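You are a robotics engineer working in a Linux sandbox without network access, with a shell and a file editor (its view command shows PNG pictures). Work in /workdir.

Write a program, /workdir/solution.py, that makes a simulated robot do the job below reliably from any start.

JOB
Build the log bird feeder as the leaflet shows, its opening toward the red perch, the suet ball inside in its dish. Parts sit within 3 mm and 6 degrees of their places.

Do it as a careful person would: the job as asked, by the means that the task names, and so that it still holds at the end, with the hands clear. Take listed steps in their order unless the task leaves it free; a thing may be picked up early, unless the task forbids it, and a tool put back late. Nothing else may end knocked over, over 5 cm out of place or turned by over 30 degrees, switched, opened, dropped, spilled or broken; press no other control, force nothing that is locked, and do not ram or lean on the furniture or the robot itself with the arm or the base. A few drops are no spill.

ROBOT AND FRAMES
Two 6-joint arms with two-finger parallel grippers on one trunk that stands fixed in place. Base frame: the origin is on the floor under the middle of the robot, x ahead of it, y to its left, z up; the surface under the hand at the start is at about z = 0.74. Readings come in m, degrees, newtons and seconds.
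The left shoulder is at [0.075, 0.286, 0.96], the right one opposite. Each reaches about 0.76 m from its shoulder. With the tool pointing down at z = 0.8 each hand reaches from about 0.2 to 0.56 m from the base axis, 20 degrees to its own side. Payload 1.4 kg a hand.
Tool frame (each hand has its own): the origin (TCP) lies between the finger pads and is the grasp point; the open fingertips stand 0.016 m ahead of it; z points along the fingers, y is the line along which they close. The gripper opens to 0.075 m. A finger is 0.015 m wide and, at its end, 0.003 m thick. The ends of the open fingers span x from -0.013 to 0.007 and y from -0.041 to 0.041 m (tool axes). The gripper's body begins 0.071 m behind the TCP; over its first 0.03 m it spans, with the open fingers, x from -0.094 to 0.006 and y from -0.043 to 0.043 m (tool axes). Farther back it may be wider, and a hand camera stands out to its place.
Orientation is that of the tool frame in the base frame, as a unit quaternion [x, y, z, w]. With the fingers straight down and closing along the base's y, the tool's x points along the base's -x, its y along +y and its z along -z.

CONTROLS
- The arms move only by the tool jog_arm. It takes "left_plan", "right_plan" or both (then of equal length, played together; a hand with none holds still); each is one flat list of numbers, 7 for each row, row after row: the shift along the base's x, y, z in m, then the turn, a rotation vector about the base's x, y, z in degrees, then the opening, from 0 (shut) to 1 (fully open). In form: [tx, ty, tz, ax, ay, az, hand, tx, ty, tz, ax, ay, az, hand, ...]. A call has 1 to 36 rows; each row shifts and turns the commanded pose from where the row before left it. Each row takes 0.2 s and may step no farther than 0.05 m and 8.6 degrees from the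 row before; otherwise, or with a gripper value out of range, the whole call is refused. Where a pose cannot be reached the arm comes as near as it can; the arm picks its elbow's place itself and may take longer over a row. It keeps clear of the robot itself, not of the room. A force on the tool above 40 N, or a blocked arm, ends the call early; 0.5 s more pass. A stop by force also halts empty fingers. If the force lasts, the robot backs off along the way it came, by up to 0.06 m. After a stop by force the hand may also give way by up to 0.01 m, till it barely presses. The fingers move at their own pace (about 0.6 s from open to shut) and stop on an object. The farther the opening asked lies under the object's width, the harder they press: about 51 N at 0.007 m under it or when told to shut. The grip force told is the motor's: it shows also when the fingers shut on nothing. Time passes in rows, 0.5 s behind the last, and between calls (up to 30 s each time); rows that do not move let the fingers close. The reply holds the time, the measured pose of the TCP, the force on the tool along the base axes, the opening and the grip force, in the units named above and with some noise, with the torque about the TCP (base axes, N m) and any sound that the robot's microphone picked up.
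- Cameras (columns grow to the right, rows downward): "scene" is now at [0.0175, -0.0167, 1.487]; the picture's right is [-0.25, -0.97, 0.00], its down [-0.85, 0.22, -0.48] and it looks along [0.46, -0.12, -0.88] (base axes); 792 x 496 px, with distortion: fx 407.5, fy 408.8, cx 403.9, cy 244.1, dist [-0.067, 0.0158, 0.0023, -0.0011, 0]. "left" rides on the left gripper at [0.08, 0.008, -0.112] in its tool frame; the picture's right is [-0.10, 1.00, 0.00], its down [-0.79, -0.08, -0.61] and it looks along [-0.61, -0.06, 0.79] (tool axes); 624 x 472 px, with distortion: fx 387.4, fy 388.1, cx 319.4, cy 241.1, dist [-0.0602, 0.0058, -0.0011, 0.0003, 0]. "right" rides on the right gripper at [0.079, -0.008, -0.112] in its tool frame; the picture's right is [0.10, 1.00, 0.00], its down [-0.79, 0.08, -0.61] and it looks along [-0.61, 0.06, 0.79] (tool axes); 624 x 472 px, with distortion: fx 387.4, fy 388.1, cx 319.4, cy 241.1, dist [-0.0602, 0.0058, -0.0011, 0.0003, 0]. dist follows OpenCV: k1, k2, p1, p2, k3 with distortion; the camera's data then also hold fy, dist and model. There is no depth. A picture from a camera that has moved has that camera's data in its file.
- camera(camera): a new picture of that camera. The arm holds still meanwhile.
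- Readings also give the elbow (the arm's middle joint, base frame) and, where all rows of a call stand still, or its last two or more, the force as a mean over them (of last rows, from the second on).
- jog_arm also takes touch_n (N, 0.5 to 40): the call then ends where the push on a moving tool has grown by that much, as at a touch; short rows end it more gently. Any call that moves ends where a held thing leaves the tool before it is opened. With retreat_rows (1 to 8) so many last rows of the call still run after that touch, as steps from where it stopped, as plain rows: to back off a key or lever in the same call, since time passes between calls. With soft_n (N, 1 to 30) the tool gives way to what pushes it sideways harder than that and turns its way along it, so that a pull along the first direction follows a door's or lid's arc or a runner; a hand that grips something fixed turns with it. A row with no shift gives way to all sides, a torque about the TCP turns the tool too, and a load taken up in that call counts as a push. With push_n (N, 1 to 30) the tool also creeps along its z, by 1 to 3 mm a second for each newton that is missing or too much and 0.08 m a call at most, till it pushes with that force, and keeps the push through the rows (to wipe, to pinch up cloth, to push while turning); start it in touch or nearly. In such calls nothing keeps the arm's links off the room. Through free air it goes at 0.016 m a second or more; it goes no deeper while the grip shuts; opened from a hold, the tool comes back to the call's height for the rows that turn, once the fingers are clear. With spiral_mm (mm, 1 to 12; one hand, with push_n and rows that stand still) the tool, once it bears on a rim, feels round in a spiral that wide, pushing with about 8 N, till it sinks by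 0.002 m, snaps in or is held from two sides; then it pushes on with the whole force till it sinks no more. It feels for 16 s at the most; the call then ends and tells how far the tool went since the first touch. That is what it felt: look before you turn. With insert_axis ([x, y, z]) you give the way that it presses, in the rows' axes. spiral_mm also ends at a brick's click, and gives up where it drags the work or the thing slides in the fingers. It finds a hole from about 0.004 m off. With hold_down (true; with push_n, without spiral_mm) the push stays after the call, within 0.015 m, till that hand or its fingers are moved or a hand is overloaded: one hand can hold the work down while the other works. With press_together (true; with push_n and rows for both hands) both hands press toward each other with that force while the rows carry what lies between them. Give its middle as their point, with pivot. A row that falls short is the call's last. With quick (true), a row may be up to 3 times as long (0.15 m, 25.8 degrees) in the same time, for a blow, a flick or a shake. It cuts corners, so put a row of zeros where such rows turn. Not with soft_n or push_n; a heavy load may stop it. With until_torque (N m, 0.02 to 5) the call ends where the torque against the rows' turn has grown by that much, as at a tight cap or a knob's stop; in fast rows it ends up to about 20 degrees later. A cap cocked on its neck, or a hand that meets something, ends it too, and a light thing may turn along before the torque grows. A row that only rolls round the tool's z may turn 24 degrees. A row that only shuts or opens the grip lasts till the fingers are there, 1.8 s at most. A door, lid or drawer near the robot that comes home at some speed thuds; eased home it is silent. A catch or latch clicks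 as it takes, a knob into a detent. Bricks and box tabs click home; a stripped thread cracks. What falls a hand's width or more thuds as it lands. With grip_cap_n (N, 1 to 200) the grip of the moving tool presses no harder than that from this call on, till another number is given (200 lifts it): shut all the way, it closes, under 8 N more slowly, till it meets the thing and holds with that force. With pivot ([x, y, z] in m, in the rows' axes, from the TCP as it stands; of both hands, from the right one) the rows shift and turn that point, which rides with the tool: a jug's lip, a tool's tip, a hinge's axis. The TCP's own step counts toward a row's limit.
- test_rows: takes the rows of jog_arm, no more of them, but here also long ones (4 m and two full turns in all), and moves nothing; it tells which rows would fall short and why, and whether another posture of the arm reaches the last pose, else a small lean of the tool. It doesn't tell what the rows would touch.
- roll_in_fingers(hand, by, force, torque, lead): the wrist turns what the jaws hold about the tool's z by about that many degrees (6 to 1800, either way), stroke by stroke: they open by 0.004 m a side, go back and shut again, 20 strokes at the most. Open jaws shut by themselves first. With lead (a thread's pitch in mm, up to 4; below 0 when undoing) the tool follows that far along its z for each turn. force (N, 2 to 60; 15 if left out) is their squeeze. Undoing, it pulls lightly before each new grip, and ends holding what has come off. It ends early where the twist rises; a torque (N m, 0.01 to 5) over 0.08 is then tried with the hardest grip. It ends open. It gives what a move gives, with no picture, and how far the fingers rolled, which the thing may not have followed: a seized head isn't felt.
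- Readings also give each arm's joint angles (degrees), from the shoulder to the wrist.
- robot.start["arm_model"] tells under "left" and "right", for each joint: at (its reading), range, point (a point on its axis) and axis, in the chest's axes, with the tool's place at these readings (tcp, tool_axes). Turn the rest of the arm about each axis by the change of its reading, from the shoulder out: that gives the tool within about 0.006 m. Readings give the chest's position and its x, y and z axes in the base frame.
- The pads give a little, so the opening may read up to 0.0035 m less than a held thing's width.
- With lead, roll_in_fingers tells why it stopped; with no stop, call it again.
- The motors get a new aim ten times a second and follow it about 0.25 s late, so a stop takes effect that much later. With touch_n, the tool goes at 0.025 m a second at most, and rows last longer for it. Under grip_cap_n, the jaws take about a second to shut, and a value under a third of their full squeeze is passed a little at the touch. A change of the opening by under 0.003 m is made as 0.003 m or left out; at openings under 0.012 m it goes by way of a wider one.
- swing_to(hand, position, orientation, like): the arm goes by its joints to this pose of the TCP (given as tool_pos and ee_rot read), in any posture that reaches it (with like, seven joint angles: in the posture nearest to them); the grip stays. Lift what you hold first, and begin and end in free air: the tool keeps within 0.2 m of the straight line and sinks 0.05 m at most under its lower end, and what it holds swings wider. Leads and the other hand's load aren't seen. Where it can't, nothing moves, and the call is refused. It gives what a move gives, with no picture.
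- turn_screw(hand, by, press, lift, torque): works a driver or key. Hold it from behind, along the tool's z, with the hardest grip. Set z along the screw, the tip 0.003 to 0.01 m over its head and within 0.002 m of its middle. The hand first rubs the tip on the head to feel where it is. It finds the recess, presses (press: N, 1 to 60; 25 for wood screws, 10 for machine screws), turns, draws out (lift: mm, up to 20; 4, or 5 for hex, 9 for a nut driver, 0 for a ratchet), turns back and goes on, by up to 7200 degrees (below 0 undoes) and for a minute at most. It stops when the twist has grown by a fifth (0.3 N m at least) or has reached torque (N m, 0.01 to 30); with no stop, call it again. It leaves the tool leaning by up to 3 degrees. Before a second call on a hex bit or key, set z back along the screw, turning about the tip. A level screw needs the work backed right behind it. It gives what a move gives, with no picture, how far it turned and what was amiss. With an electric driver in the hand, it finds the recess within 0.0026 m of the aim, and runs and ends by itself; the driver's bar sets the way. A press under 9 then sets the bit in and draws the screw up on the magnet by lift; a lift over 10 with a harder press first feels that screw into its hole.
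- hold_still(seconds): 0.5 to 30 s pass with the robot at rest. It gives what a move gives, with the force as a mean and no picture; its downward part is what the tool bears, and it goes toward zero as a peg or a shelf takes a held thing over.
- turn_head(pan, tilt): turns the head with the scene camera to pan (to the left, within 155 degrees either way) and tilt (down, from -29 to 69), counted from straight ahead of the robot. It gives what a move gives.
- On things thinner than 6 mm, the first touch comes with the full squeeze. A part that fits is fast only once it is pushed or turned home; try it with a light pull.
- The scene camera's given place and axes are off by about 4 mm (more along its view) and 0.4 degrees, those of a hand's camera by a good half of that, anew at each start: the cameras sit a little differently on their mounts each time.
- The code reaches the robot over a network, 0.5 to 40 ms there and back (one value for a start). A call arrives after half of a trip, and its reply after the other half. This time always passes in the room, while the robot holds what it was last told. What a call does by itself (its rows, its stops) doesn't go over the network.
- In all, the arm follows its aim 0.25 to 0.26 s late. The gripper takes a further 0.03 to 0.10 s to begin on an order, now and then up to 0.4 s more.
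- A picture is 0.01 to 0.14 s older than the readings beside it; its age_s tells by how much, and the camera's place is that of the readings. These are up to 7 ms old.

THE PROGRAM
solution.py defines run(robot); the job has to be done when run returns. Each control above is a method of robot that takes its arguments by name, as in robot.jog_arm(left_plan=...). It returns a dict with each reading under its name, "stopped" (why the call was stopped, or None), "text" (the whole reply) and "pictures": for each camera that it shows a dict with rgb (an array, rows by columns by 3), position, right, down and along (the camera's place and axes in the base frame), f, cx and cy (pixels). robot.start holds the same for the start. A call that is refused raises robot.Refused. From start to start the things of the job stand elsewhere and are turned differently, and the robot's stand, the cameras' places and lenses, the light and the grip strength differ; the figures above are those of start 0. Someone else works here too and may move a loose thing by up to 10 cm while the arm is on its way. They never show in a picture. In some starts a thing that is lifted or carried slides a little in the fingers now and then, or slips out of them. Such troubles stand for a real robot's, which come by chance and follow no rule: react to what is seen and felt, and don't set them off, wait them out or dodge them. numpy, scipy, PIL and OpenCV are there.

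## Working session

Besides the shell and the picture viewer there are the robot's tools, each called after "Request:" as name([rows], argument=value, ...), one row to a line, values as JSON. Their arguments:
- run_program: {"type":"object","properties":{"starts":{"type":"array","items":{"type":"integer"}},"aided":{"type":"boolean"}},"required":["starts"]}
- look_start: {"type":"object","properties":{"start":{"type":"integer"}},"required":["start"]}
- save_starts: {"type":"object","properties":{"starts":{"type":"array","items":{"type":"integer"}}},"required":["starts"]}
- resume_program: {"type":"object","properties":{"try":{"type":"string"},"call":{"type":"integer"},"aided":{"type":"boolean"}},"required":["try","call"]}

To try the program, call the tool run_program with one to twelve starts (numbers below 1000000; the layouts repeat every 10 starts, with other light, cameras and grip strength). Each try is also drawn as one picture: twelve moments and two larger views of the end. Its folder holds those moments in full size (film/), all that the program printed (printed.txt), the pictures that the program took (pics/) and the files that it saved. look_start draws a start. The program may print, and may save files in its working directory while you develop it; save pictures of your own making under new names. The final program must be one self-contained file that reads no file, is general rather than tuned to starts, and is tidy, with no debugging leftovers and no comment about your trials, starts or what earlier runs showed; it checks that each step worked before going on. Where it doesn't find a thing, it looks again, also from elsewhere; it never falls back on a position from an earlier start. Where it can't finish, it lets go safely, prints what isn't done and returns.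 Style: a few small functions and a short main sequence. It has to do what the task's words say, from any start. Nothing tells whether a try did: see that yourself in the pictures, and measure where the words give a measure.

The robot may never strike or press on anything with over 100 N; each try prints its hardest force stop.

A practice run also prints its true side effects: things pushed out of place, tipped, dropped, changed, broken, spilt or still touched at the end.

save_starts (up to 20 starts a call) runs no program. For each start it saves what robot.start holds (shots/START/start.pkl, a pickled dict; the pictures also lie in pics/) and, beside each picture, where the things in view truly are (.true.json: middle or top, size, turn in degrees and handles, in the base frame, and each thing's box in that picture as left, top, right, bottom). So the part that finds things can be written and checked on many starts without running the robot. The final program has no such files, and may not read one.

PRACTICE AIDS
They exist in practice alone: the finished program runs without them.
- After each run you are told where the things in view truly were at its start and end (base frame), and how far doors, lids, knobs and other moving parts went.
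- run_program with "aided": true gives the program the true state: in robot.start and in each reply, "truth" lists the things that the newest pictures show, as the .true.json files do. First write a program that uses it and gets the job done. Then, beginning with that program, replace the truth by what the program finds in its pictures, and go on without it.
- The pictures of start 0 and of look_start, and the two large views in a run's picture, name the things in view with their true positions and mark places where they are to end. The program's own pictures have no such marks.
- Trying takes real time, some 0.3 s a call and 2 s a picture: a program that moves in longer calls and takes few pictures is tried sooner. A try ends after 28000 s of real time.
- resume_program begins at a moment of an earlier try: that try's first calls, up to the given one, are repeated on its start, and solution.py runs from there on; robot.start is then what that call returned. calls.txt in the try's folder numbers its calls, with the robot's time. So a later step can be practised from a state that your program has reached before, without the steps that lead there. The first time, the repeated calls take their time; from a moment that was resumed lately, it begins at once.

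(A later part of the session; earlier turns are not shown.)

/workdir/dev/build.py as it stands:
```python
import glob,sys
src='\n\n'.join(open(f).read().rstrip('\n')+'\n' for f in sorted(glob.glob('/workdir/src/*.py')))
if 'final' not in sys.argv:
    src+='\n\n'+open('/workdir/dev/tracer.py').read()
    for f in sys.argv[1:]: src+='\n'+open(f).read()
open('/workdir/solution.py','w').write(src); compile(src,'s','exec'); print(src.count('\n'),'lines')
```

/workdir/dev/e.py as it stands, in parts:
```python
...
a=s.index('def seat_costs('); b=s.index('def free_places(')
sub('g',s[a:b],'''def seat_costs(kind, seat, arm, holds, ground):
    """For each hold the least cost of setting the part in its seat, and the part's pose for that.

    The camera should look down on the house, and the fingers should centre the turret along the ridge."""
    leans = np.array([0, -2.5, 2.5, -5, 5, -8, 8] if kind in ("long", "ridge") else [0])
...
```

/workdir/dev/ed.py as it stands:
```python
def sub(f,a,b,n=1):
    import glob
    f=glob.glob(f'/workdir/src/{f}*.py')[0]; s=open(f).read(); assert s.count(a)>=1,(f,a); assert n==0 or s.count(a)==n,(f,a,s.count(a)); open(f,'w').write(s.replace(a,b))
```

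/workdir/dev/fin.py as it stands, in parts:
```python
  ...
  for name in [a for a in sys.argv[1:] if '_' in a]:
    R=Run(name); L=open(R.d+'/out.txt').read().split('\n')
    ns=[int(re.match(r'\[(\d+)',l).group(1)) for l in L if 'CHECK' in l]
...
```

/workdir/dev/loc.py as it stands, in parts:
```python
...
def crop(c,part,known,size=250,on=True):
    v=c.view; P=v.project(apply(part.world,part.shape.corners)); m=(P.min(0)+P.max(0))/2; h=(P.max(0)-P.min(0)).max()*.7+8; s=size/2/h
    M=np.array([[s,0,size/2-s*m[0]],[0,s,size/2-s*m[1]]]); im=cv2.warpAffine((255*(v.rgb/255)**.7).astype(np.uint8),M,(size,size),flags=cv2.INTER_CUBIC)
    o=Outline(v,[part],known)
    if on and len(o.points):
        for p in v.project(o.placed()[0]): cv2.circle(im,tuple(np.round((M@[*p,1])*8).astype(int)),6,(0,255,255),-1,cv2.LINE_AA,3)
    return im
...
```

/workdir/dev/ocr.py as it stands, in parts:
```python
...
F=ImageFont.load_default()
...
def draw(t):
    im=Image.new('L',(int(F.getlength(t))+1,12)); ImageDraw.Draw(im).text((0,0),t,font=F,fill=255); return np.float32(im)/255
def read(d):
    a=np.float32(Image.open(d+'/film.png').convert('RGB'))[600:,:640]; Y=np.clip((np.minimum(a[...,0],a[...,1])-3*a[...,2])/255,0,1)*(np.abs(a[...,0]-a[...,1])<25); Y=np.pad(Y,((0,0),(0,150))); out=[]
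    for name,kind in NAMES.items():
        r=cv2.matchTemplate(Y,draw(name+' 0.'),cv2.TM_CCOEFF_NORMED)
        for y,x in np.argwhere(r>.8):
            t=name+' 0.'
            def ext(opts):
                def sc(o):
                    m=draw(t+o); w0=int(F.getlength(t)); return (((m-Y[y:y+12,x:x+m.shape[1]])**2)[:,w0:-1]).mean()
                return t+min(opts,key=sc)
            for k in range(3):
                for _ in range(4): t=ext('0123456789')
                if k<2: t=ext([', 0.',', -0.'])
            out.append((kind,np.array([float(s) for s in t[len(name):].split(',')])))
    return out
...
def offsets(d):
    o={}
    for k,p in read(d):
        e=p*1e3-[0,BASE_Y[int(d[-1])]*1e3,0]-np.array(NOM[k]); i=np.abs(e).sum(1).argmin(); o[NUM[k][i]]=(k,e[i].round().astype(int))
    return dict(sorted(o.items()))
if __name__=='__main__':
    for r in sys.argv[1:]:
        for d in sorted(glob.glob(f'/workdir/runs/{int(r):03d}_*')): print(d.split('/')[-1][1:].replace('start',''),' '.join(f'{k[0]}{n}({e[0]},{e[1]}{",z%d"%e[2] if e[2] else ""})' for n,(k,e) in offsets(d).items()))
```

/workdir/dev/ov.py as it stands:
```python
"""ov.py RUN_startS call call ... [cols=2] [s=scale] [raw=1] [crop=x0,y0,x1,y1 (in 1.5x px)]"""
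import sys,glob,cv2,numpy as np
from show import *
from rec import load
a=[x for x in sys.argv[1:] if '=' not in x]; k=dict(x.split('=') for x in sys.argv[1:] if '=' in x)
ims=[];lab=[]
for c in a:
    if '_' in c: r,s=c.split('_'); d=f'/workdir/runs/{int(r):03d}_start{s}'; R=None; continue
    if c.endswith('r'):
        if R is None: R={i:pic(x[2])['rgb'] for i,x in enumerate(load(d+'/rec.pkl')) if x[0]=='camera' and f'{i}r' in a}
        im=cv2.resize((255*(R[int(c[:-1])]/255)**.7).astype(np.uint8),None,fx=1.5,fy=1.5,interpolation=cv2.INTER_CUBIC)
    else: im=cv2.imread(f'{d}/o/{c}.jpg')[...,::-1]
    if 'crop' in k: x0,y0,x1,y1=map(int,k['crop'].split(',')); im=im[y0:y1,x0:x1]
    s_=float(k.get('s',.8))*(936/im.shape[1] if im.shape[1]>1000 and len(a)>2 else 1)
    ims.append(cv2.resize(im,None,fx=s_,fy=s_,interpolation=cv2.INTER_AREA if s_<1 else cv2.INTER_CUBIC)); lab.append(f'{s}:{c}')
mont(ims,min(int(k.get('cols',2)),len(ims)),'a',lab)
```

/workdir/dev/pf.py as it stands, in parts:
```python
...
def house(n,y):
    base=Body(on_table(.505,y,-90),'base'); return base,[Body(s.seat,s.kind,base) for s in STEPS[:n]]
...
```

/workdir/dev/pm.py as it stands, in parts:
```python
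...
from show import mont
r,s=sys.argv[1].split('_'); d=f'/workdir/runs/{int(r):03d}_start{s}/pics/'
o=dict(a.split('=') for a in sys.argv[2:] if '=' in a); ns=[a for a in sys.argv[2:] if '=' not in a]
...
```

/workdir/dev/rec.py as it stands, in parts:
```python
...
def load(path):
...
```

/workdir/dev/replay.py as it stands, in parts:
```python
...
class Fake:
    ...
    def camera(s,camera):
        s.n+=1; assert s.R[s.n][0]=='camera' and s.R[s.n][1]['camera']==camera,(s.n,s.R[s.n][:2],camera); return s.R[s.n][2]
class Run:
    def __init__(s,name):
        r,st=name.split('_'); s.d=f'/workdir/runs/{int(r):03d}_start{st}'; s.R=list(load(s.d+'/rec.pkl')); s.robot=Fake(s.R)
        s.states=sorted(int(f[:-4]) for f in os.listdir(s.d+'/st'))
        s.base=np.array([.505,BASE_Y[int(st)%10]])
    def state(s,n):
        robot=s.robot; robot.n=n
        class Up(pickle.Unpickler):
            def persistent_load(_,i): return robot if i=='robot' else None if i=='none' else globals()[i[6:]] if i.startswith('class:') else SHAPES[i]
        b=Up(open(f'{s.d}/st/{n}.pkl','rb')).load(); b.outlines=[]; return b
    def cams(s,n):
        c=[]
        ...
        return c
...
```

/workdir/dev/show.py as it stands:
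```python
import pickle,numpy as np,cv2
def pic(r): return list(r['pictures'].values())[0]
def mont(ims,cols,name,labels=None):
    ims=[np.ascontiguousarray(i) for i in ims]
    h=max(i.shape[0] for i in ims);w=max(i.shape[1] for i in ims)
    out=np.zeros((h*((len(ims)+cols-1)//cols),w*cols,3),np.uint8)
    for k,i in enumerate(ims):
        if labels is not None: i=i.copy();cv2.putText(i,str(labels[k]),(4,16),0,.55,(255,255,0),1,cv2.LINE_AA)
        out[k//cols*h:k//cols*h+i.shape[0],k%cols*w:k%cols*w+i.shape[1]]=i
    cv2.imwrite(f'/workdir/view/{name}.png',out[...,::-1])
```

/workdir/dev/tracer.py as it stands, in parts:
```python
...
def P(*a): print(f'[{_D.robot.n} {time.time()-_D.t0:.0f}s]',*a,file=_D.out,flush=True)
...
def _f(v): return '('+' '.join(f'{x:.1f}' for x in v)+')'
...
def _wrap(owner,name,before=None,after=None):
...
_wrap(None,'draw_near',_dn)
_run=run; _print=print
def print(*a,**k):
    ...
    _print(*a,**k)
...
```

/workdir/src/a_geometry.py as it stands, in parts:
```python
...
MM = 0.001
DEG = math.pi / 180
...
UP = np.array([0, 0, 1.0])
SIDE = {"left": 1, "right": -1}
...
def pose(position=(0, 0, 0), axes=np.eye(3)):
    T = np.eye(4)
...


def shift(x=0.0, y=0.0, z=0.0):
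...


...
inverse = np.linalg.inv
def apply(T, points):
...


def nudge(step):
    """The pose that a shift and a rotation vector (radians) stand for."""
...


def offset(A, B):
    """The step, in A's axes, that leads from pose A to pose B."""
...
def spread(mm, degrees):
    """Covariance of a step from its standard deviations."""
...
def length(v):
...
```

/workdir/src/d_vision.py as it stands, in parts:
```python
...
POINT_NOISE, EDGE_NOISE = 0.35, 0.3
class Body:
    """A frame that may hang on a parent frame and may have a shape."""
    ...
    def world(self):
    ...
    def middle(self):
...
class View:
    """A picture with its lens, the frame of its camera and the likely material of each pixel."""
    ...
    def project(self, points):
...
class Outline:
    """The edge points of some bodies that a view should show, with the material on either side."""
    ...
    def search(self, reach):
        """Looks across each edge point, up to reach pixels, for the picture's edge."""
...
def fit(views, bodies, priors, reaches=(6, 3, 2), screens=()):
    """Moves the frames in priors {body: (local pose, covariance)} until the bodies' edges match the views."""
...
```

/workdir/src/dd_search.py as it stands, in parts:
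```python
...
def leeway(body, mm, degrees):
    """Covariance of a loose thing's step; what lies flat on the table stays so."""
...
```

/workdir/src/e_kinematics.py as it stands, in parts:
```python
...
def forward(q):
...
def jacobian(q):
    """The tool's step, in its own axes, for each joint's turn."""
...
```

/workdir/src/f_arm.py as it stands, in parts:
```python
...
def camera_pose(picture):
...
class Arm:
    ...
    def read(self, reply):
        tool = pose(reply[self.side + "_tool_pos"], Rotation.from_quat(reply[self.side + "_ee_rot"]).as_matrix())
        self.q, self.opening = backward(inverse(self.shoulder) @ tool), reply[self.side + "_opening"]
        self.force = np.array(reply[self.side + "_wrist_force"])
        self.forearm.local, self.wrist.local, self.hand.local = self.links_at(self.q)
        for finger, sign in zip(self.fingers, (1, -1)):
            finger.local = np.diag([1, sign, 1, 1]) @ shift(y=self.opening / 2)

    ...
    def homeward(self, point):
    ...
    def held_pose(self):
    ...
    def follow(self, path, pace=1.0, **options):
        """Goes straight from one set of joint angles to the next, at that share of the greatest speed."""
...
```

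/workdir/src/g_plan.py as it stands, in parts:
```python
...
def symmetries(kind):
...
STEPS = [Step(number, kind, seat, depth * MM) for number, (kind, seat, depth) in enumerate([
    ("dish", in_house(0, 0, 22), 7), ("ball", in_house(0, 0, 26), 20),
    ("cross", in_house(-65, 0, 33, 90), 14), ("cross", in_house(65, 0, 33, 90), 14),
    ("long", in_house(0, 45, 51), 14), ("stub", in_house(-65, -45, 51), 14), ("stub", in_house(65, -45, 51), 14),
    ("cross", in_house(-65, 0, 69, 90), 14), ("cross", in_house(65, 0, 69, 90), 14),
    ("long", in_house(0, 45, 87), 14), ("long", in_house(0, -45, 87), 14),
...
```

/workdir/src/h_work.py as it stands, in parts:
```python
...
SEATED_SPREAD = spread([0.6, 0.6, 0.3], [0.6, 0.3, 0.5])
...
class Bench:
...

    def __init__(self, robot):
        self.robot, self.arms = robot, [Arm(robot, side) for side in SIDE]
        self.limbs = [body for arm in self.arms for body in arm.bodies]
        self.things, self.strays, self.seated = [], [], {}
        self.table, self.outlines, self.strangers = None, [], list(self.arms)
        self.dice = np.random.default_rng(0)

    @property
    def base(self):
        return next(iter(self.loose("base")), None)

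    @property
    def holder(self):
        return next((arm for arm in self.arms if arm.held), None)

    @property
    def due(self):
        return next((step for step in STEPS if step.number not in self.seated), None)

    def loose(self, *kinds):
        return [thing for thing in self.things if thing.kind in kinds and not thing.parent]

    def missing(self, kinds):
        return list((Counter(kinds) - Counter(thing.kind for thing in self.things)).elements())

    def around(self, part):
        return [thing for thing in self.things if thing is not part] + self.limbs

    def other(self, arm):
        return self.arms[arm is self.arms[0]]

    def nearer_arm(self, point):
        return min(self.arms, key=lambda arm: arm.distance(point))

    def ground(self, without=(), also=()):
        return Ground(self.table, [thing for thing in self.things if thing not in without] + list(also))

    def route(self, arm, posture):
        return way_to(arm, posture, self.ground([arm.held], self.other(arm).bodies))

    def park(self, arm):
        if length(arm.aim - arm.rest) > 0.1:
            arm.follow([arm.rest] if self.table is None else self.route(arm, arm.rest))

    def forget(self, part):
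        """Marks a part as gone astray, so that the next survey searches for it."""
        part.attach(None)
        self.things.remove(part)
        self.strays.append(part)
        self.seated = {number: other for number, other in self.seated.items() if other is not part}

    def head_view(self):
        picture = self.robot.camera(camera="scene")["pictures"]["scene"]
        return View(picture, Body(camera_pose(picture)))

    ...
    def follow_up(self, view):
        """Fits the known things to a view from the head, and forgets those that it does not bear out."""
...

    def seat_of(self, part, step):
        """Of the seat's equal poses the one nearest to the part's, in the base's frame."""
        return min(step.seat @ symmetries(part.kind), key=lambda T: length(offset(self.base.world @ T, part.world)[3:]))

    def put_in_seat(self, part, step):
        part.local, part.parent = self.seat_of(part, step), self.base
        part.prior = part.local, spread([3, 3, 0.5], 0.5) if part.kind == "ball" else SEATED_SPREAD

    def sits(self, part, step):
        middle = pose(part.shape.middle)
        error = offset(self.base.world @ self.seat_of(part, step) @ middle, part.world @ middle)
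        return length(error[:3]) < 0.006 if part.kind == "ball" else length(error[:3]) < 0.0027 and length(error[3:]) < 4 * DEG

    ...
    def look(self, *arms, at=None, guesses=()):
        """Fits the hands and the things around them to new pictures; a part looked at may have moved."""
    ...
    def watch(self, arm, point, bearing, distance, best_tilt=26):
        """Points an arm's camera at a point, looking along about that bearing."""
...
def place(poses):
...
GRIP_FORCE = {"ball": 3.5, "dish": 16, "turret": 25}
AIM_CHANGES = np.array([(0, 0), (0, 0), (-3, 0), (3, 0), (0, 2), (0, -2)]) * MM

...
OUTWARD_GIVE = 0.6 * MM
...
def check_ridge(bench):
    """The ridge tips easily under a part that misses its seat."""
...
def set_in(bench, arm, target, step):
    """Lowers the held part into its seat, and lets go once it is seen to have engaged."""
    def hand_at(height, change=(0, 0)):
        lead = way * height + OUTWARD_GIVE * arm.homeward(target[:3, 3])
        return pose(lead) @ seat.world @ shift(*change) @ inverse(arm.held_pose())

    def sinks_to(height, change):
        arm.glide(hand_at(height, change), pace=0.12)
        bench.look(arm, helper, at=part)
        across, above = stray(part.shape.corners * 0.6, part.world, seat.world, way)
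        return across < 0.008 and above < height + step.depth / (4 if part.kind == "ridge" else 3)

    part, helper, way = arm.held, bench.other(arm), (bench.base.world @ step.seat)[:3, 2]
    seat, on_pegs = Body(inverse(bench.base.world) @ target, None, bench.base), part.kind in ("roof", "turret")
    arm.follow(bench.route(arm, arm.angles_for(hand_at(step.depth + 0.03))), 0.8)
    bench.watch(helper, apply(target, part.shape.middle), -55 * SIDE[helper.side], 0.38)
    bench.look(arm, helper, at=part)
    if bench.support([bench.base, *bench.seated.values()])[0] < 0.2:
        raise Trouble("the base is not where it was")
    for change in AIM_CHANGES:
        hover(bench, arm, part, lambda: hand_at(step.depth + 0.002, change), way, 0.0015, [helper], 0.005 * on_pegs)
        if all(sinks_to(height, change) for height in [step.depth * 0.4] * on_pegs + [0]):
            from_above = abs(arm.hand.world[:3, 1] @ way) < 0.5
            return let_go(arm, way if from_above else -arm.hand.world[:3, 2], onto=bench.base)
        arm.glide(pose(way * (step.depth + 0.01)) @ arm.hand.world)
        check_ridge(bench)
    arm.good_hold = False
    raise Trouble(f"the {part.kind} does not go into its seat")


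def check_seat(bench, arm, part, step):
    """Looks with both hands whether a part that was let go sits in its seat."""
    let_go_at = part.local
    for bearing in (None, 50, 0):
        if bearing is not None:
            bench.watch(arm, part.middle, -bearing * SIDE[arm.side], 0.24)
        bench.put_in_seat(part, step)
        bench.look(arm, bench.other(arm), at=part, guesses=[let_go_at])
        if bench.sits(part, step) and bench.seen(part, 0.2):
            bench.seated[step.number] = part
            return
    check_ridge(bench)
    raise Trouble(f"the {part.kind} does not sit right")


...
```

```bash
kill -- -$(cat /tmp/bash_jobs.1000/d885ebd7eb81/pid); cat /tmp/bash_jobs.1000/d885ebd7eb81/stdout | head -3; cd /workdir/dev; export OMP_NUM_THREADS=1; sed -i 's/Y=np.pad(Y,((0,0),(0,150)));/Y=np.pad(Y,((0,0),(0,150))); Y=np.float32(Y+np.random.rand(*Y.shape)*.02);/; s/np.argwhere(r>.8):/np.argwhere(r>.8)[:6]:/' ocr.py; timeout 300 python ocr.py 27 28
```

```text
27_2000 
27_4000 
27_4001 
27_4002 
27_4003 
27_4004 
27_4005 
27_4006 
27_4007 
27_4008 
27_4009 
27_4010 
28_5000 
28_5001 
28_5002 
28_5003 
28_5004 
28_5005 
28_5006 
28_5007 
28_5008 
28_5009 
28_5013 
28_5019 
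```

```bash
cd /workdir/dev; export OMP_NUM_THREADS=1; cat > a_.py <<'E'
from ocr import *
im=Image.open('/workdir/runs/028_start5002/film.png').convert('RGB').crop((300,680,560,760))
d=ImageDraw.Draw(im); print(F,F.size if hasattr(F,'size') else None)
for i,s in enumerate((10,11)): d.text((20,56+12*i),'red bell turret 0.5080, 0.0020, 0.9410',font=ImageFont.load_default(s),fill=(255,255,0),stroke_width=1,stroke_fill=0)
im.resize((1300,400),Image.NEAREST).save('../view/a.png')
print(np.array(im)[12:22,20:27].tolist()[5])
E
python a_.py
```

```text
<PIL.ImageFont.FreeTypeFont object at 0x7f34f5b7dbe0> 10
[[182, 168, 141], [63, 60, 24], [166, 166, 1], [11, 10, 8], [151, 151, 5], [133, 133, 0], [111, 110, 0]]
```

View /workdir/view/a.png

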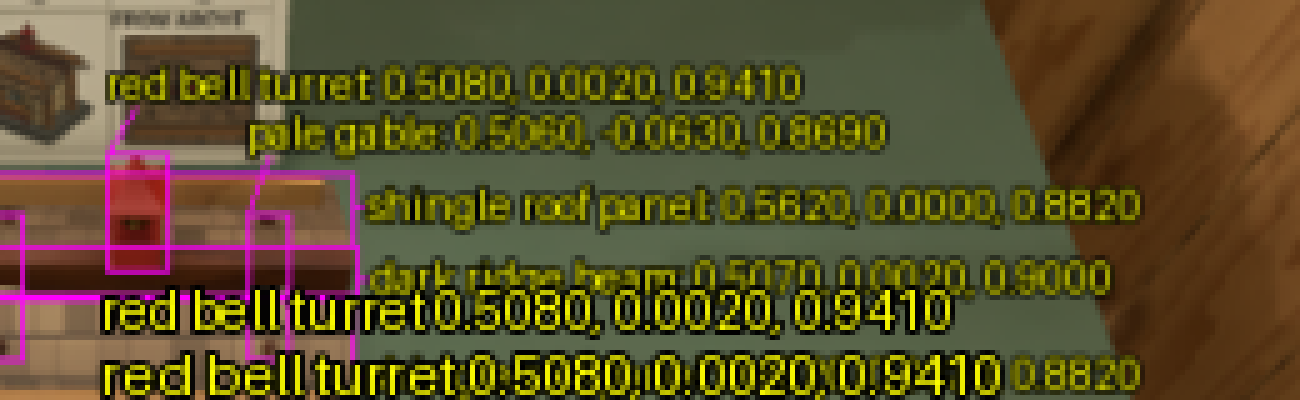

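```bash
cd /workdir/dev; export OMP_NUM_THREADS=1; python - <<'E'
s=open('ocr.py').read()
s=s.replace("return np.float32(im)/255","return cv2.GaussianBlur(np.float32(im)/255,(0,0),.5)")
s=s.replace("a=np.float32(Image.open(d+'/film.png').convert('RGB'))[600:,:640];","sz=Image.open(glob.glob(d+'/film/*')[0]).size; im=Image.open(d+'/film.png').convert('RGB'); h=im.size[1]; a=np.float32(im.crop((0,h*3//5,640,h)).resize(sz,Image.LANCZOS));")
s=s.replace("-3*a[...,2])/255","-1.6*a[...,2])/255").replace("name+' 0.'","name+': 0.'").replace("t[len(name):]","t[len(name)+1:]")
s=s.replace("np.argwhere(r>.8)[:6]","np.argwhere((r>.72)&(r>=cv2.dilate(r,np.ones((5,5)))))[:6]").replace("for _ in range(4): t=ext('0123456789')","for _ in range(3): t=ext('0123456789')\n                t+='0'")
open('ocr.py','w').write(s)
E
timeout 400 python ocr.py 27 28
```

```text
27_2000 
27_4000 
27_4001 
27_4002 
27_4003 
27_4004 
27_4005 
27_4006 
27_4007 
27_4008 
27_4009 
27_4010 
28_5000 
28_5001 
28_5002 
28_5003 
28_5004 
28_5005 
28_5006 
28_5007 
28_5008 
28_5009 
28_5013 
28_5019 
```

```bash
cd /workdir/dev; export OMP_NUM_THREADS=1; cat > a_.py <<'E'
from ocr import *
import ocr
d='/workdir/runs/028_start5002'; print(Image.open(glob.glob(d+'/film/*')[0]).size, Image.open(glob.glob(d+'/pics/*scene.png')[0]).size)
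im=Image.open(d+'/film.png').convert('RGB').crop((300,680,560,760))
for fs in (10,11,12,13,14):
  ocr.F=ImageFont.load_default(fs); best=[]
  for s in np.arange(1,1.7,.01):
    a=np.float32(im.resize((round(260*s),round(80*s)),Image.LANCZOS)); Y=np.clip((np.minimum(a[...,0],a[...,1])-1.6*a[...,2])/255,0,1)
    best.append((cv2.matchTemplate(Y,draw('shingle roof panel: 0.5620, 0.0000, 0.8820'),cv2.TM_CCOEFF_NORMED).max(),s))
  print(fs,max(best))
E
python a_.py
```

```text
(640, 400) (792, 496)
10 (np.float32(1.0), np.float64(1.6600000000000006))
11 (np.float32(1.0), np.float64(1.6700000000000006))
12 (np.float32(1.0), np.float64(1.6600000000000006))
13 (np.float32(0.62977046), np.float64(1.6700000000000006))Traceback (most recent call last):
  File "/workdir/dev/a_.py", line 9, in <module>
    best.append((cv2.matchTemplate(Y,draw('shingle roof panel: 0.5620, 0.0000, 0.8820'),cv2.TM_CCOEFF_NORMED).max(),s))
                 ~~~~~~~~~~~~~~~~~^^^^^^^^^^^^^^^^^^^^^^^^^^^^^^^^^^^^^^^^^^^^^^^^^^^^^^^^^^^^^^^^^^^^^^^^^^^
cv2.error: OpenCV(4.12.0) /io/opencv/modules/imgproc/src/templmatch.cpp:1179: error: (-215:Assertion failed) _img.size().height <= _templ.size().height && _img.size().width <= _templ.size().width in function 'matchTemplate'
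```

```bash
cd /workdir/dev; export OMP_NUM_THREADS=1; sed -i "s#glob.glob(d+'/film/\*')#glob.glob(d+'/pics/*scene.png')#" ocr.py; timeout 400 python ocr.py 27 28
```

```text
27_2000 c2(0,0,z-20) c3(1,0) l4(-43,-66,z18) c7(1,-1) c8(2,-1) g11(1,-1) g12(2,-1) r13(1,-1) r14(1,-1) r15(2,-2) t16(1,-2)
27_4000 c2(0,0) c3(0,0) l4(-45,-65,z18) s5(0,0) s6(0,0) c7(0,0) c8(0,0) g11(0,0) g12(1,0) r13(1,1) r14(0,0) r15(1,-1) t16(1,1,z6)
27_4001 c2(0,1,z-20) c3(0,0) l4(-45,-64,z18) s6(0,0) c7(0,1) c8(0,1) g11(1,2) g12(1,2) r13(1,3) r14(1,2) r15(1,3) t16(1,2)
27_4002 c2(1,0) c3(0,0) s5(1,1) s6(-1,1) c8(0,1) g11(0,0,z-200) g12(-2,0) r13(-1,0) r14(-1,-1) r15(0,1) t16(-2,-1)
27_4003 c2(0,-1) c3(-1,-1) c8(-1,0) g11(29,-1) g12(1,-1) r13(0,-1) r14(0,-1,z-20) r15(0,-1) t16(0,0)
27_4004 c2(0,0) c3(1,0) l4(-44,-65,z18) c7(1,-1) c8(1,0) g11(-2,-1) g12(1,-1) r13(1,0) r14(1,-2,z-20) r15(1,0) t16(0,-3)
27_4005 c2(-1,0) c3(0,-400) s5(-1,0) c7(0,1) c8(0,1) g11(0,1) g12(0,1) r13(0,1) r14(0,0) r15(0,2) t16(0,1,z-30)
27_4006 c2(0,0) c3(0,0) l4(-45,-65,z-18) c7(-1,0) g11(0,0) g12(1,0) r13(0,1) r14(0,0) r15(0,0) t16(0,-499,z-30)
27_4007 c2(-1,0) c3(0,0) c8(0,0) g11(-1,1) g12(0,1) r13(-1,2) r14(-1,0) r15(0,1) t16(-1,2)
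27_4008 c2(-1,0) c3(0,0) l4(-45,-65,z-18) s5(-10,0) s6(-1,0) c7(0,0) c8(0,0) g11(1,1) g12(1,1) r13(0,2) r14(0,0) r15(1,2) t16(0,2)
27_4009 c2(0,0) c3(0,-1) l4(-45,-66,z-18) c8(1,0) g11(1,20) g12(2,0) r13(1,1) r14(1,1) r15(2,0) t16(1,1)
27_4010 c2(0,0) c3(0,0) l4(-44,-65,z18) s5(1,0,z-200) s6(0,0) c8(1,0) g11(1,1,z-200) g12(2,1) r13(2,1) r14(1,1) r15(2,2) t16(2,0)
28_5000 c2(0,0,z-20) c3(-1,0) l4(-46,-65,z-18) c7(0,0) c8(-1,0) g11(-1,-1) g12(-1,0) r13(-1,0) r14(-2,-1) r15(-1,0) t16(-1,-1)
28_5001 c2(0,0) c3(0,-1) c8(0,0) g11(1,0,z-200) g12(1,0) r13(0,0) r14(0,-1) r15(1,1) t16(0,1)
28_5002 c2(1,1) c3(1,1) s5(1,1) s6(1,1) c7(2,2) c8(2,2) g11(2,2) g12(1,2) r13(2,2) r14(2,0) r15(2,3) t16(3,2)
28_5003 c2(1,0) c3(-1,0) l4(0,-1) s5(1,1) s6(-1,1) c7(2,0) c8(-2,0) l10(0,2) g11(3,0) g12(-3,1) r13(-100,249,z-138) r15(52,400,z-132) t16(-196,-136,z-168)
28_5004 c2(1,0) c3(0,0) c7(0,0) c8(0,0) g11(0,0,z-200) g12(0,0) r13(1,0,z30) r14(0,0,z-220) r15(0,0) t16(0,0)
28_5005 c2(0,20,z-20) c3(0,0) c7(-1,1) c8(-2,0) g11(-1,0) g12(-1,0) r13(-1,0) r14(-1,-1,z-20) r15(-1,2) t16(-1,0)
28_5006 c2(0,0) c3(0,0) l4(0,0) c7(-1,0) c8(0,0) g11(-1,-1) g12(0,-1) r13(-1,0) r14(-1,-1,z-215) r15(0,-1) t16(-1,0)
28_5007 c2(0,0) c3(-1,-1) s5(0,0) s6(-1,-1) c8(-1,0) g11(0,0) g12(0,0) r13(0,0) r14(0,0,z-20) r15(0,0) t16(0,0)
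28_5008 c2(0,-1) c3(0,-1) c7(0,-1) c8(0,-1) g11(0,-1) g12(0,-1) r13(0,-1) r14(0,-2) r15(0,0) t16(0,0)
28_5009 c2(0,0) c3(0,0) c8(1,1) g11(2,1) g12(2,1) r13(2,1) r14(2,2) r15(2,2) t16(2,2,z-30)
28_5013 c2(0,0) c3(0,0) c7(0,0) c8(0,0) g11(0,0) g12(0,0) r13(0,0) r14(0,0,z-220) r15(0,-1) t16(-1,-1)
28_5019 c2(1,18,z-114) c3(1,0) l4(-44,-65,z-18) s5(0,-1) c8(0,-1) g11(1,-2) g12(0,-2) r13(1,-2) r14(1,-2) r15(1,-1) t16(1,-2)
```

```bash
cd /workdir/dev; export OMP_NUM_THREADS=1; cat > mkend.py <<'E'
"""caches the state and pictures of every CHECK look and head view, per try"""
from replay import *
import re,glob
os.makedirs('/workdir/cache',exist_ok=True)
for d in sorted(sum((glob.glob(f'/workdir/runs/{int(r):03d}_*') for r in sys.argv[1:]),[])):
    name=d.split('/')[-1][1:].replace('start',''); f=f'/workdir/cache/{name}.pkl'
    if os.path.exists(f): continue
    R=Run(name); L=open(R.d+'/out.txt').read().split('\n'); out={'check':[],'head':[]}
    for n in [int(re.match(r'\[(\d+)',l).group(1)) for l in L if 'CHECK' in l]:
        out['check'].append((n,[(s,R.R[n+1+i][2]['pictures'][s]) for i,s in enumerate(R.cams(n))]))
    for n in R.states:
        if R.R[n][0]=='camera' and R.R[n][1]['camera']=='scene': out['head'].append((n,R.R[n][2]['pictures']['scene']))
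    pickle.dump(out,open(f,'wb'))
E
timeout 570 python mkend.py 27 28; du -sh ../cache; python ov.py 28_5002 $(grep -A1 CHECK ../runs/028_start5002/out.txt | grep look | tail -1 | sed 's/\[//; s/ .*//')  $(grep -A1 CHECK ../runs/028_start5002/out.txt | grep look | tail -1 | sed 's/\[//; s/ .*//')b $(grep -A1 CHECK ../runs/028_start5002/out.txt | grep look | tail -6 | head -1 | sed 's/\[//; s/ .*//') $(grep -A1 CHECK ../runs/028_start5002/out.txt | grep look | tail -6 | head -1| sed 's/\[//; s/ .*//')b
```

```text
1.4G	../cache
```

View /workdir/view/a.png

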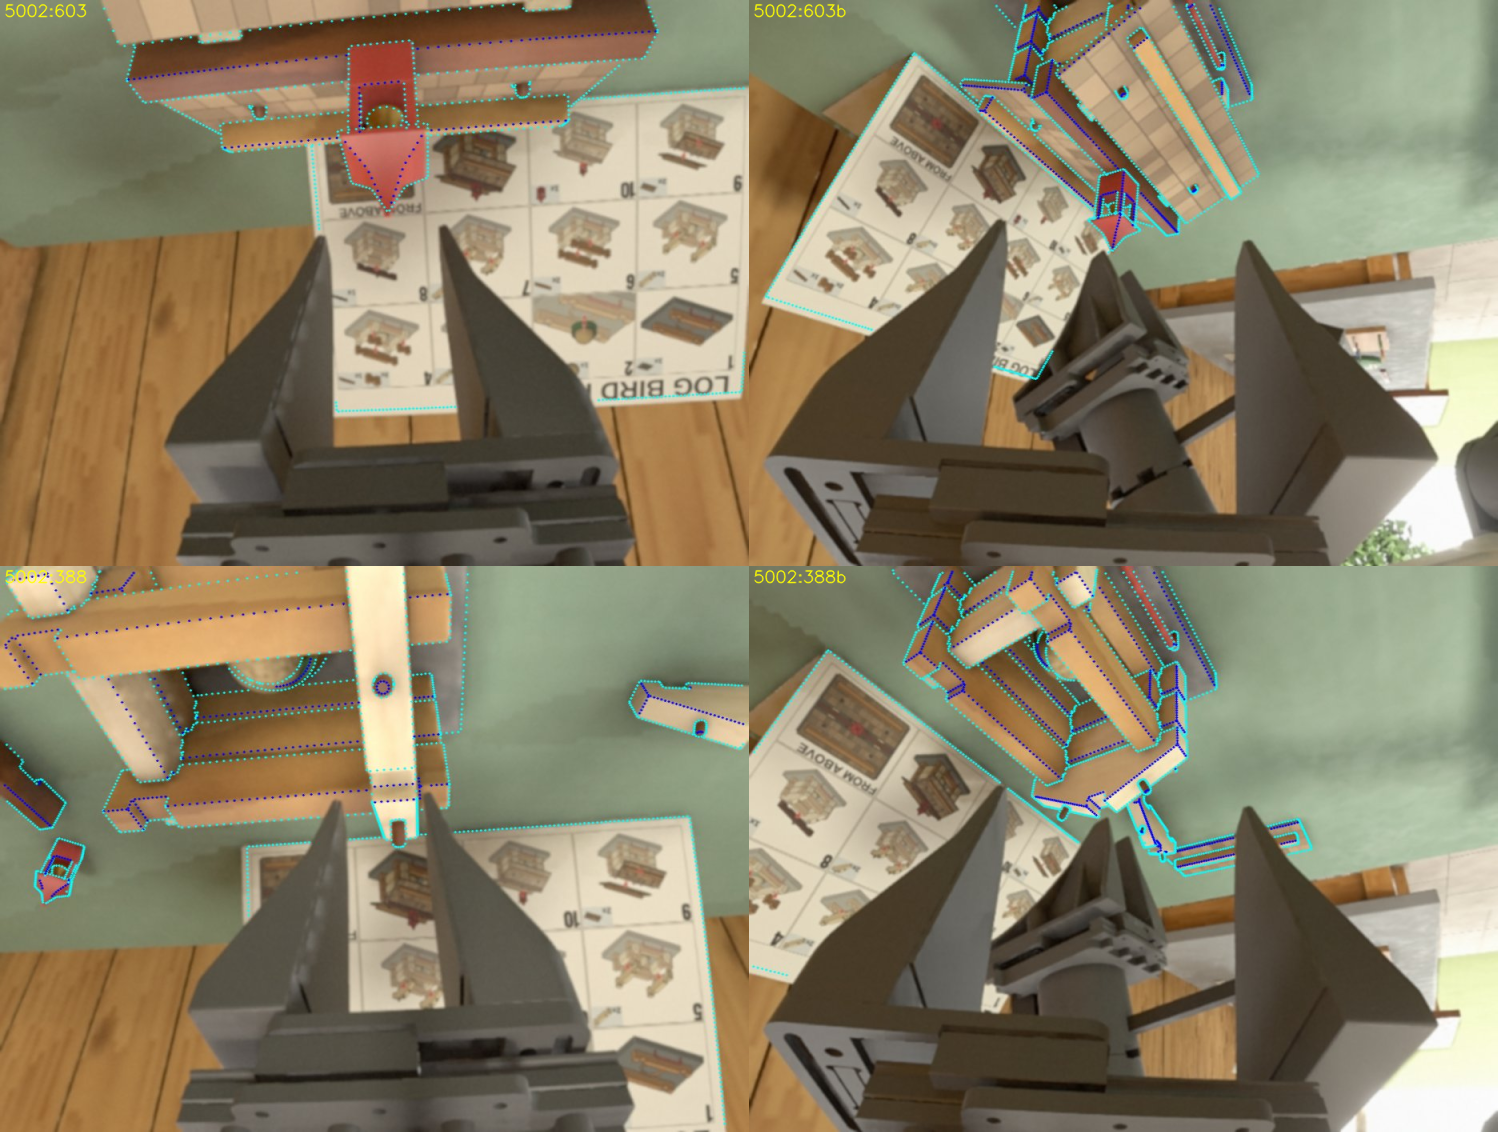

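```bash
cd /workdir/dev; export OMP_NUM_THREADS=1; cat > ha.py <<'E'
from replay import *
import glob
from ocr import offsets
def truth(name):
    T=pickle.load(open('ends.pkl','rb')) if os.path.exists('ends.pkl') else {}
    if name not in T:
        r,s=name.split('_'); T[name]={n:e[:2] for n,(k,e) in offsets(f'/workdir/runs/{int(r):03d}_start{s}').items() if np.abs(e[:2]).max()<5}; pickle.dump(T,open('ends.pkl','wb'))
    return T[name]
class Lite(Run):
    def __init__(s,name):
        r,st=name.split('_'); s.d=f'/workdir/runs/{int(r):03d}_start{st}'; s.robot=Fake([[0,0,None]]); s.c=pickle.load(open(f'/workdir/cache/{name}.pkl','rb'))
        P0=s.c['head'][0][1]; s.heads=[(n,p) for n,p in s.c['head'] if length(np.subtract(p['along'],P0['along']))<.02]
def off(b,n):
    p=b.seated[n]; return (apply(p.local,p.shape.middle)-apply(STEPS[n].seat,p.shape.middle))[[1,0]]*[1e3,-1e3]
NAMES=[f.split('/')[-1][:-4] for f in sorted(glob.glob('/workdir/cache/*.pkl')) if '5003' not in f]
def calibrate(R,k=1):
    n,p=R.heads[k]; b=R.state(n); v=View(p,Body(camera_pose(p))); things=[t for t in b.things if t.kind!='leaflet']
    before={t:t.local for t in things}; pri={t:t.prior for t in things if not t.parent}
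    b.follow_up(v); things=[t for t in things if t in b.things]
    A=np.array([before[t][:3,3] for t in things if not t.parent]); px=v.project(np.array([t.local[:3,3] for t in things if not t.parent]))
    from scipy.optimize import least_squares
    C=v.camera.local
    def f(s): v.camera.local=C@nudge(s); return np.r_[(v.project(A)-px).ravel()/.5,s[:3]/.006,s[3:]/(.4*DEG)]
    s=least_squares(f,np.zeros(6),loss='soft_l1').x; f(s); place(before)
    fit([v],things,{t:(pri[t][0],pri[t][1]) for t in things if t in pri}|{v.camera:(C,spread(6,.4))},(3,2,2),b.limbs)
    return inverse(C)@v.camera.local
def measure(R,D=np.eye(4),k=-1,free=False):
    n,p=R.heads[k]; b=R.state(n); v=View(p,Body(camera_pose(p)@D))
    for m,q in b.seated.items(): b.put_in_seat(q,STEPS[m])
    b.follow_up(v); house=[b.base,*b.seated.values()]
    pri={q:(q.local,spread([3,3,.05],[.05,.05,.5])) if q.kind!='roof' else (q.local,leeway2(q)) for q in house[3:]}|{b.base:(b.base.local,leeway(b.base,3,3))}
    fit([v],house,pri,(3,2,2),b.limbs)
    return {m:off(b,m) for m in b.seated}
def leeway2(q):
    axes=block_diag(q.local[:3,:3],q.local[:3,:3]); return axes.T@spread([3,3,.05],[.05,.05,.5])@axes
if __name__=='__main__':
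  A=[]
  for name in NAMES:
    R=Lite(name); T=truth(name); top=[m for m in (13,14,15) if m in T]; t=np.mean([T[m] for m in top],0)
    D=calibrate(R); e=[np.mean([o[m] for m in top],0) for o in (measure(R),measure(R,D))]; A.append([t,*e])
    print(name,t.round(1),e[0].round(1),e[1].round(1),(offset(np.eye(4),D)[3:]/DEG).round(2),flush=True)
  A=np.array(A); print('bias',(A[:,1:]-A[:,:1]).mean(0).round(2),'sd',(A[:,1:]-A[:,:1]).std(0).round(2),'truth sd',A[:,0].std(0))
E
timeout 570 python ha.py
```

```text
Traceback (most recent call last):
  File "/workdir/dev/ha.py", line 40, in <module>
    D=calibrate(R); e=[np.mean([o[m] for m in top],0) for o in (measure(R),measure(R,D))]; A.append([t,*e])
  File "/workdir/dev/ha.py", line 25, in calibrate
    fit([v],things,{t:(pri[t][0],pri[t][1]) for t in things if t in pri}|{v.camera:(C,spread(6,.4))},(3,2,2),b.limbs)
                       ~~~~~~^^^
TypeError: 'NoneType' object is not subscriptable
```

```bash
cd /workdir/dev; export OMP_NUM_THREADS=1; sed -i 's/pri={t:t.prior for t in things if not t.parent}/pri={t:t.prior for t in things if t.prior and not t.parent}/' ha.py; timeout 570 python ha.py
```

```text
27_2000 [ 1.3 -1.3] [ 1.3 -0.5] [ 1.5 -0.5] [-0.22  0.05 -0.01]
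27_4000 [0.7 0. ] [ 1.2 -0.7] [ 1.2 -0.7] [-0.22 -0.04  0.17]
27_4001 [1.  2.7] [1.  1.7] [1.7 1.5] [-0.43 -0.14  0.05]
27_4002 [-0.7  0. ] [-0.6  0.5] [-0.5  0.6] [ 0.04  0.14 -0.01]
27_4003 [ 0. -1.] [ 0.5 -1. ] [ 1.2 -1.3] [-0.33 -0.09 -0.02]
27_4004 [ 1.  -0.7] [-0.5 -0.1] [ 0.7 -0.5] [-0.33  0.02 -0.04]
27_4005 [0. 1.] [1.3 0.4] [1.3 0.5] [-0.19  0.15 -0.03]
27_4006 [0.  0.3] [-0.8  0.6] [ 0.1 -0.3] [-0.02 -0.25  0.01]
27_4007 [-0.7  1. ] [1.4 0. ] [1.3 0.1] [-0.37 -0.19  0.02]
27_4008 [0.3 1.3] [0.3 1.3] [0.8 1.1] [-0.43 -0.11  0.12]
27_4009 [1.3 0.7] [0.7 0.5] [1.5 0.4] [-0.25  0.03 -0.02]
27_4010 [1.7 1.3] [1.3 0.9] [1.9 0.8] [-0.27  0.01 -0.02]
28_5000 [-1.3 -0.3] [-1.2  0.4] [-0.3 -0.5] [ 0.09 -0.12  0.01]
28_5001 [0.3 0. ] [ 1.1 -0.2] [ 1.4 -0.2] [-0.4  -0.06  0.  ]
28_5002 [2.  1.7] [0.6 1.4] [1.6 1.3] [-0.13 -0.05  0.01]
28_5004 [0.3 0. ] [ 1.  -0.5] [ 1.1 -0.6] [-0.24 -0.03 -0.01]
28_5005 [-1.   0.3] [ 0.3 -1.9] [ 0.5 -1.7] [-0.44  0.06 -0.05]
28_5006 [-0.7 -0.7] [ 1.  -1.5] [ 1.4 -1.7] [-0.58 -0.25  0.01]
28_5007 [0. 0.] [-0.1  0.3] [ 0.9 -0.2] [-0.21 -0.14 -0.  ]
28_5008 [ 0. -1.] [ 0.5 -0.3] [ 1.1 -0.4] [-0.29 -0.04 -0.01]
28_5009 [2.  1.7] [2.1 0.8] [2.4 0.9] [-0.28  0.07 -0.03]
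28_5013 [ 0.  -0.3] [ 0.4 -0.4] [ 1.  -0.7] [-0.27  0.   -0.04]
28_5019 [ 1.  -1.7] [-0.3 -1.1] [ 0.4 -1.3] [-0.11 -0.1   0.01]
bias [[ 0.17 -0.2 ]
 [ 0.67 -0.35]] sd [[0.91 0.71]
 [0.68 0.62]] truth sd [0.91 1.05]
```

```bash
cd /workdir/dev; export OMP_NUM_THREADS=1; cat > vo.py <<'E'
from ha import *
import itertools
def fake_jog(b):
    def jog(**k):
        side=[s for s in SIDE if s+'_plan' in k][0]; arm=[a for a in b.arms if a.side==side][0]
        T=arm.shoulder@forward(arm.aim)
        return {side+'_tool_pos':T[:3,3],side+'_ee_rot':Rotation.from_matrix(T[:3,:3]).as_quat(),side+'_opening':arm.grip,side+'_wrist_force':[0,0,0],'stopped':None,'text':''}
    return jog
res={}
for name in ['28_5002','28_5005']:
  R=Lite(name)
  for k in (10,12,15):
    n,pics=R.c['check'][k]; b=R.state(n); R.robot.jog_arm=fake_jog(b); b.route=lambda arm,q:[q]
    house=[b.base]+[t for t in b.things if t.parent is b.base]; P=[t for t in house[1:] if t.kind not in('dish','ball')]
    V={s:View(p,[a for a in b.arms if a.side==s][0].camera) for s,p in pics}; G=b.ground(); b.ground=lambda *a,**k:G
    top=sorted([t for t in P if t.kind!='roof'],key=lambda t:t.middle[2])[-2:]
    for z,dist,bear,tilt in itertools.product((0.02,0.05),(0.26,0.32,0.38),(35,60),(5,26,45)):
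        for a in b.arms: a.follow([a.rest])
        for a in b.arms: b.watch(a,apply(b.base.world,[0,0,z]),-bear*SIDE[a.side],dist,tilt)
        free=P+[a.hand for a in b.arms]; info=block_diag(*[np.linalg.inv(leeway2(q)+spread(.1,.4)) for q in P],*[np.linalg.inv(spread(3,1))]*2)
        for v in V.values():
            o=Outline(v,house,b.limbs); o.search(1); J=o.jacobian(free); info=info+(J.T*(.6*o.extent/(POINT_NOISE**2+EDGE_NOISE**2*o.fellows*o.extent)))@J
        C=np.linalg.inv(info); S=np.zeros((2,len(C)))
        for t in top: i=6*free.index(t); S[:,i:i+3]=t.world[:2,:3]/2; S[:,i+3:i+6]=t.world[:2,:3]@np.cross(np.eye(3),t.shape.middle).T/2
        res.setdefault((z,dist,bear,tilt),[]).append(np.sqrt(np.diag(S@C@S.T))*1e3)
for key,v in sorted(res.items(),key=lambda kv:np.mean(kv[1]))[:14]: print(key,np.mean(v).round(3),np.array(v).round(2).tolist())
print(max(np.mean(v) for v in res.values()))
E
timeout 570 python vo.py
```

```text
(0.05, 0.26, 60, 26) 0.163 [[0.1, 0.16], [0.12, 0.15], [0.19, 0.27], [0.1, 0.14], [0.12, 0.16], [0.19, 0.26]]
(0.05, 0.32, 60, 26) 0.168 [[0.12, 0.14], [0.13, 0.15], [0.2, 0.25], [0.12, 0.15], [0.13, 0.16], [0.2, 0.25]]
(0.05, 0.26, 60, 5) 0.187 [[0.12, 0.14], [0.14, 0.16], [0.27, 0.36], [0.1, 0.14], [0.12, 0.16], [0.22, 0.33]]
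(0.05, 0.32, 60, 5) 0.191 [[0.13, 0.16], [0.15, 0.16], [0.24, 0.35], [0.12, 0.14], [0.14, 0.16], [0.22, 0.33]]
(0.05, 0.32, 35, 5) 0.195 [[0.15, 0.15], [0.17, 0.17], [0.29, 0.36], [0.17, 0.14], [0.15, 0.17], [0.2, 0.23]]
(0.05, 0.38, 60, 26) 0.196 [[0.14, 0.18], [0.16, 0.19], [0.23, 0.28], [0.14, 0.18], [0.16, 0.19], [0.23, 0.28]]
(0.05, 0.32, 35, 26) 0.205 [[0.16, 0.14], [0.15, 0.17], [0.33, 0.35], [0.17, 0.14], [0.15, 0.17], [0.22, 0.3]]
(0.02, 0.38, 60, 5) 0.207 [[0.14, 0.16], [0.18, 0.17], [0.25, 0.31], [0.14, 0.17], [0.17, 0.18], [0.26, 0.35]]
(0.05, 0.38, 60, 5) 0.207 [[0.15, 0.16], [0.19, 0.18], [0.26, 0.29], [0.14, 0.17], [0.17, 0.18], [0.25, 0.35]]
(0.02, 0.38, 60, 26) 0.211 [[0.15, 0.21], [0.15, 0.21], [0.23, 0.31], [0.15, 0.22], [0.16, 0.2], [0.23, 0.31]]
(0.05, 0.26, 35, 5) 0.213 [[0.15, 0.15], [0.17, 0.17], [0.3, 0.36], [0.27, 0.14], [0.15, 0.17], [0.22, 0.31]]
(0.05, 0.26, 60, 45) 0.219 [[0.11, 0.19], [0.11, 0.26], [0.23, 0.41], [0.11, 0.18], [0.11, 0.25], [0.25, 0.41]]
(0.05, 0.38, 35, 5) 0.222 [[0.17, 0.16], [0.2, 0.19], [0.32, 0.34], [0.15, 0.16], [0.18, 0.18], [0.27, 0.35]]
(0.05, 0.32, 35, 45) 0.222 [[0.27, 0.17], [0.17, 0.17], [0.27, 0.3], [0.26, 0.17], [0.17, 0.17], [0.26, 0.3]]
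1.043026780061374
```

```bash
cd /workdir/dev; export OMP_NUM_THREADS=1; cat > a_.py <<'E'
from ed import sub
sub('h','''    def seat_of(self, part, step):
        """Of the seat's equal poses the one nearest to the part's, in the base's frame."""
        return min(step.seat @ symmetries(part.kind), key=lambda T: length(offset(self.base.world @ T, part.world)[3:]))

    def put_in_seat(self, part, step):
        part.local, part.parent = self.seat_of(part, step), self.base
        part.prior = part.local, spread([3, 3, 0.5], 0.5) if part.kind == "ball" else SEATED_SPREAD

    def sits(self, part, step):
        middle = pose(part.shape.middle)
        error = offset(self.base.world @ self.seat_of(part, step) @ middle, part.world @ middle)
''','''    @property
    def stacked(self):
        """The steps that are done, but for the dish and the ball."""
        return [step for step in STEPS[2:] if step.number in self.seated]

    def off_place(self, step):
        """How far a seated part lies beside its place, in the base's frame."""
        part = self.seated[step.number]
        return (apply(part.local, part.shape.middle) - apply(step.seat, part.shape.middle)) * [1, 1, 0]

    def drift(self, step):
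        """How far the layer that is to bear a part lies beside its place."""
        below = [other for other in self.stacked if other.seat[2, 3] < step.seat[2, 3] - 0.01]
        top = max((other.seat[2, 3] for other in below), default=0)
        return np.mean([self.off_place(other) for other in below if other.seat[2, 3] == top] or [np.zeros(3)], 0)

    def seat_of(self, part, step, beside):
        """Of a seat's equal poses the one nearest to the part's, in the base's frame."""
        return min(pose(beside) @ step.seat @ symmetries(part.kind), key=lambda T: length(offset(self.base.world @ T, part.world)[3:]))

    def put_in_seat(self, part, step):
        part.local, part.parent = self.seat_of(part, step, self.drift(step)), self.base
        part.prior = part.local, spread([3, 3, 0.5], 0.5) if part.kind == "ball" else SEATED_SPREAD

    def measure_house(self, *arms):
        """Views the house together with its base, so that the play of its joints can be kept from adding up."""
        for arm in arms:
            self.watch(arm, apply(self.base.world, 0.05 * UP), -60 * SIDE[arm.side], 0.3)
        for part in (self.seated[step.number] for step in self.stacked):
            axes = block_diag(part.local[:3, :3], part.local[:3, :3])
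            part.prior = part.prior[0], spread(0.15, [0.6, 0.2, 0.6]) + axes.T @ spread([2, 2, 0], 0) @ axes
        self.look(*arms)
        for step in self.stacked:
            part = self.seated[step.number]
            part.prior = self.seat_of(part, step, self.off_place(step)), SEATED_SPREAD

    def sits(self, part, step):
        middle = pose(part.shape.middle)
        error = offset(self.base.world @ self.seat_of(part, step, self.drift(step)) @ middle, part.world @ middle)
''')
sub('h','''    def hand_at(height, change=(0, 0)):
        lead = way * height + OUTWARD_GIVE * arm.homeward(target[:3, 3])
        return pose(lead) @ seat.world @ shift(*change) @ inverse(arm.held_pose())
''','''    def seat():
        drift, play = bench.drift(step), JOINT_PLAY.get(part.kind, 0.8) * MM
        return bench.base.world @ pose(drift - np.clip(drift, -play, play)) @ inverse(bench.base.world) @ target

    def hand_at(height, change=(0, 0)):
        lead = way * height + OUTWARD_GIVE * arm.homeward(target[:3, 3])
        return pose(lead) @ seat() @ shift(*change) @ inverse(arm.held_pose())
''')
sub('h','part.world, seat.world, way)','part.world, seat(), way)')
sub('h','''    seat, on_pegs = Body(inverse(bench.base.world) @ target, None, bench.base), part.kind in ("roof", "turret")
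''','''    on_pegs = part.kind in ("roof", "turret")
''')
sub('h','''            bench.seated[step.number] = part
            return
    check_ridge(bench)''','''            bench.seated[step.number] = part
            return
    check_ridge(bench)''')
sub('h','''        check_seat(bench, arm, part, step)
''','''        check_seat(bench, arm, part, step)
        if bench.stacked:
            bench.measure_house(arm, bench.other(arm))
''')
sub('h','''AIM_CHANGES = ''','''JOINT_PLAY = {"turret": 0.3, "ridge": 0.5, "roof": 0.6}
AIM_CHANGES = ''')
s=open('tracer.py').read()
s=s.replace("_run=run;","""_wrap(Bench,'measure_house',None,lambda r,c,b,*a:P('HOUSE',' '.join(f'{s.kind[0]}{s.number}'+_f(b.base.world[:2,:3]@b.off_place(s)*1e3) for s in b.stacked)))
_run=run;""")
open('tracer.py','w').write(s)
E
python a_.py; python build.py; grep -n "base.local\|base.prior" ../src/*.py
```

```text
2057 lines
```

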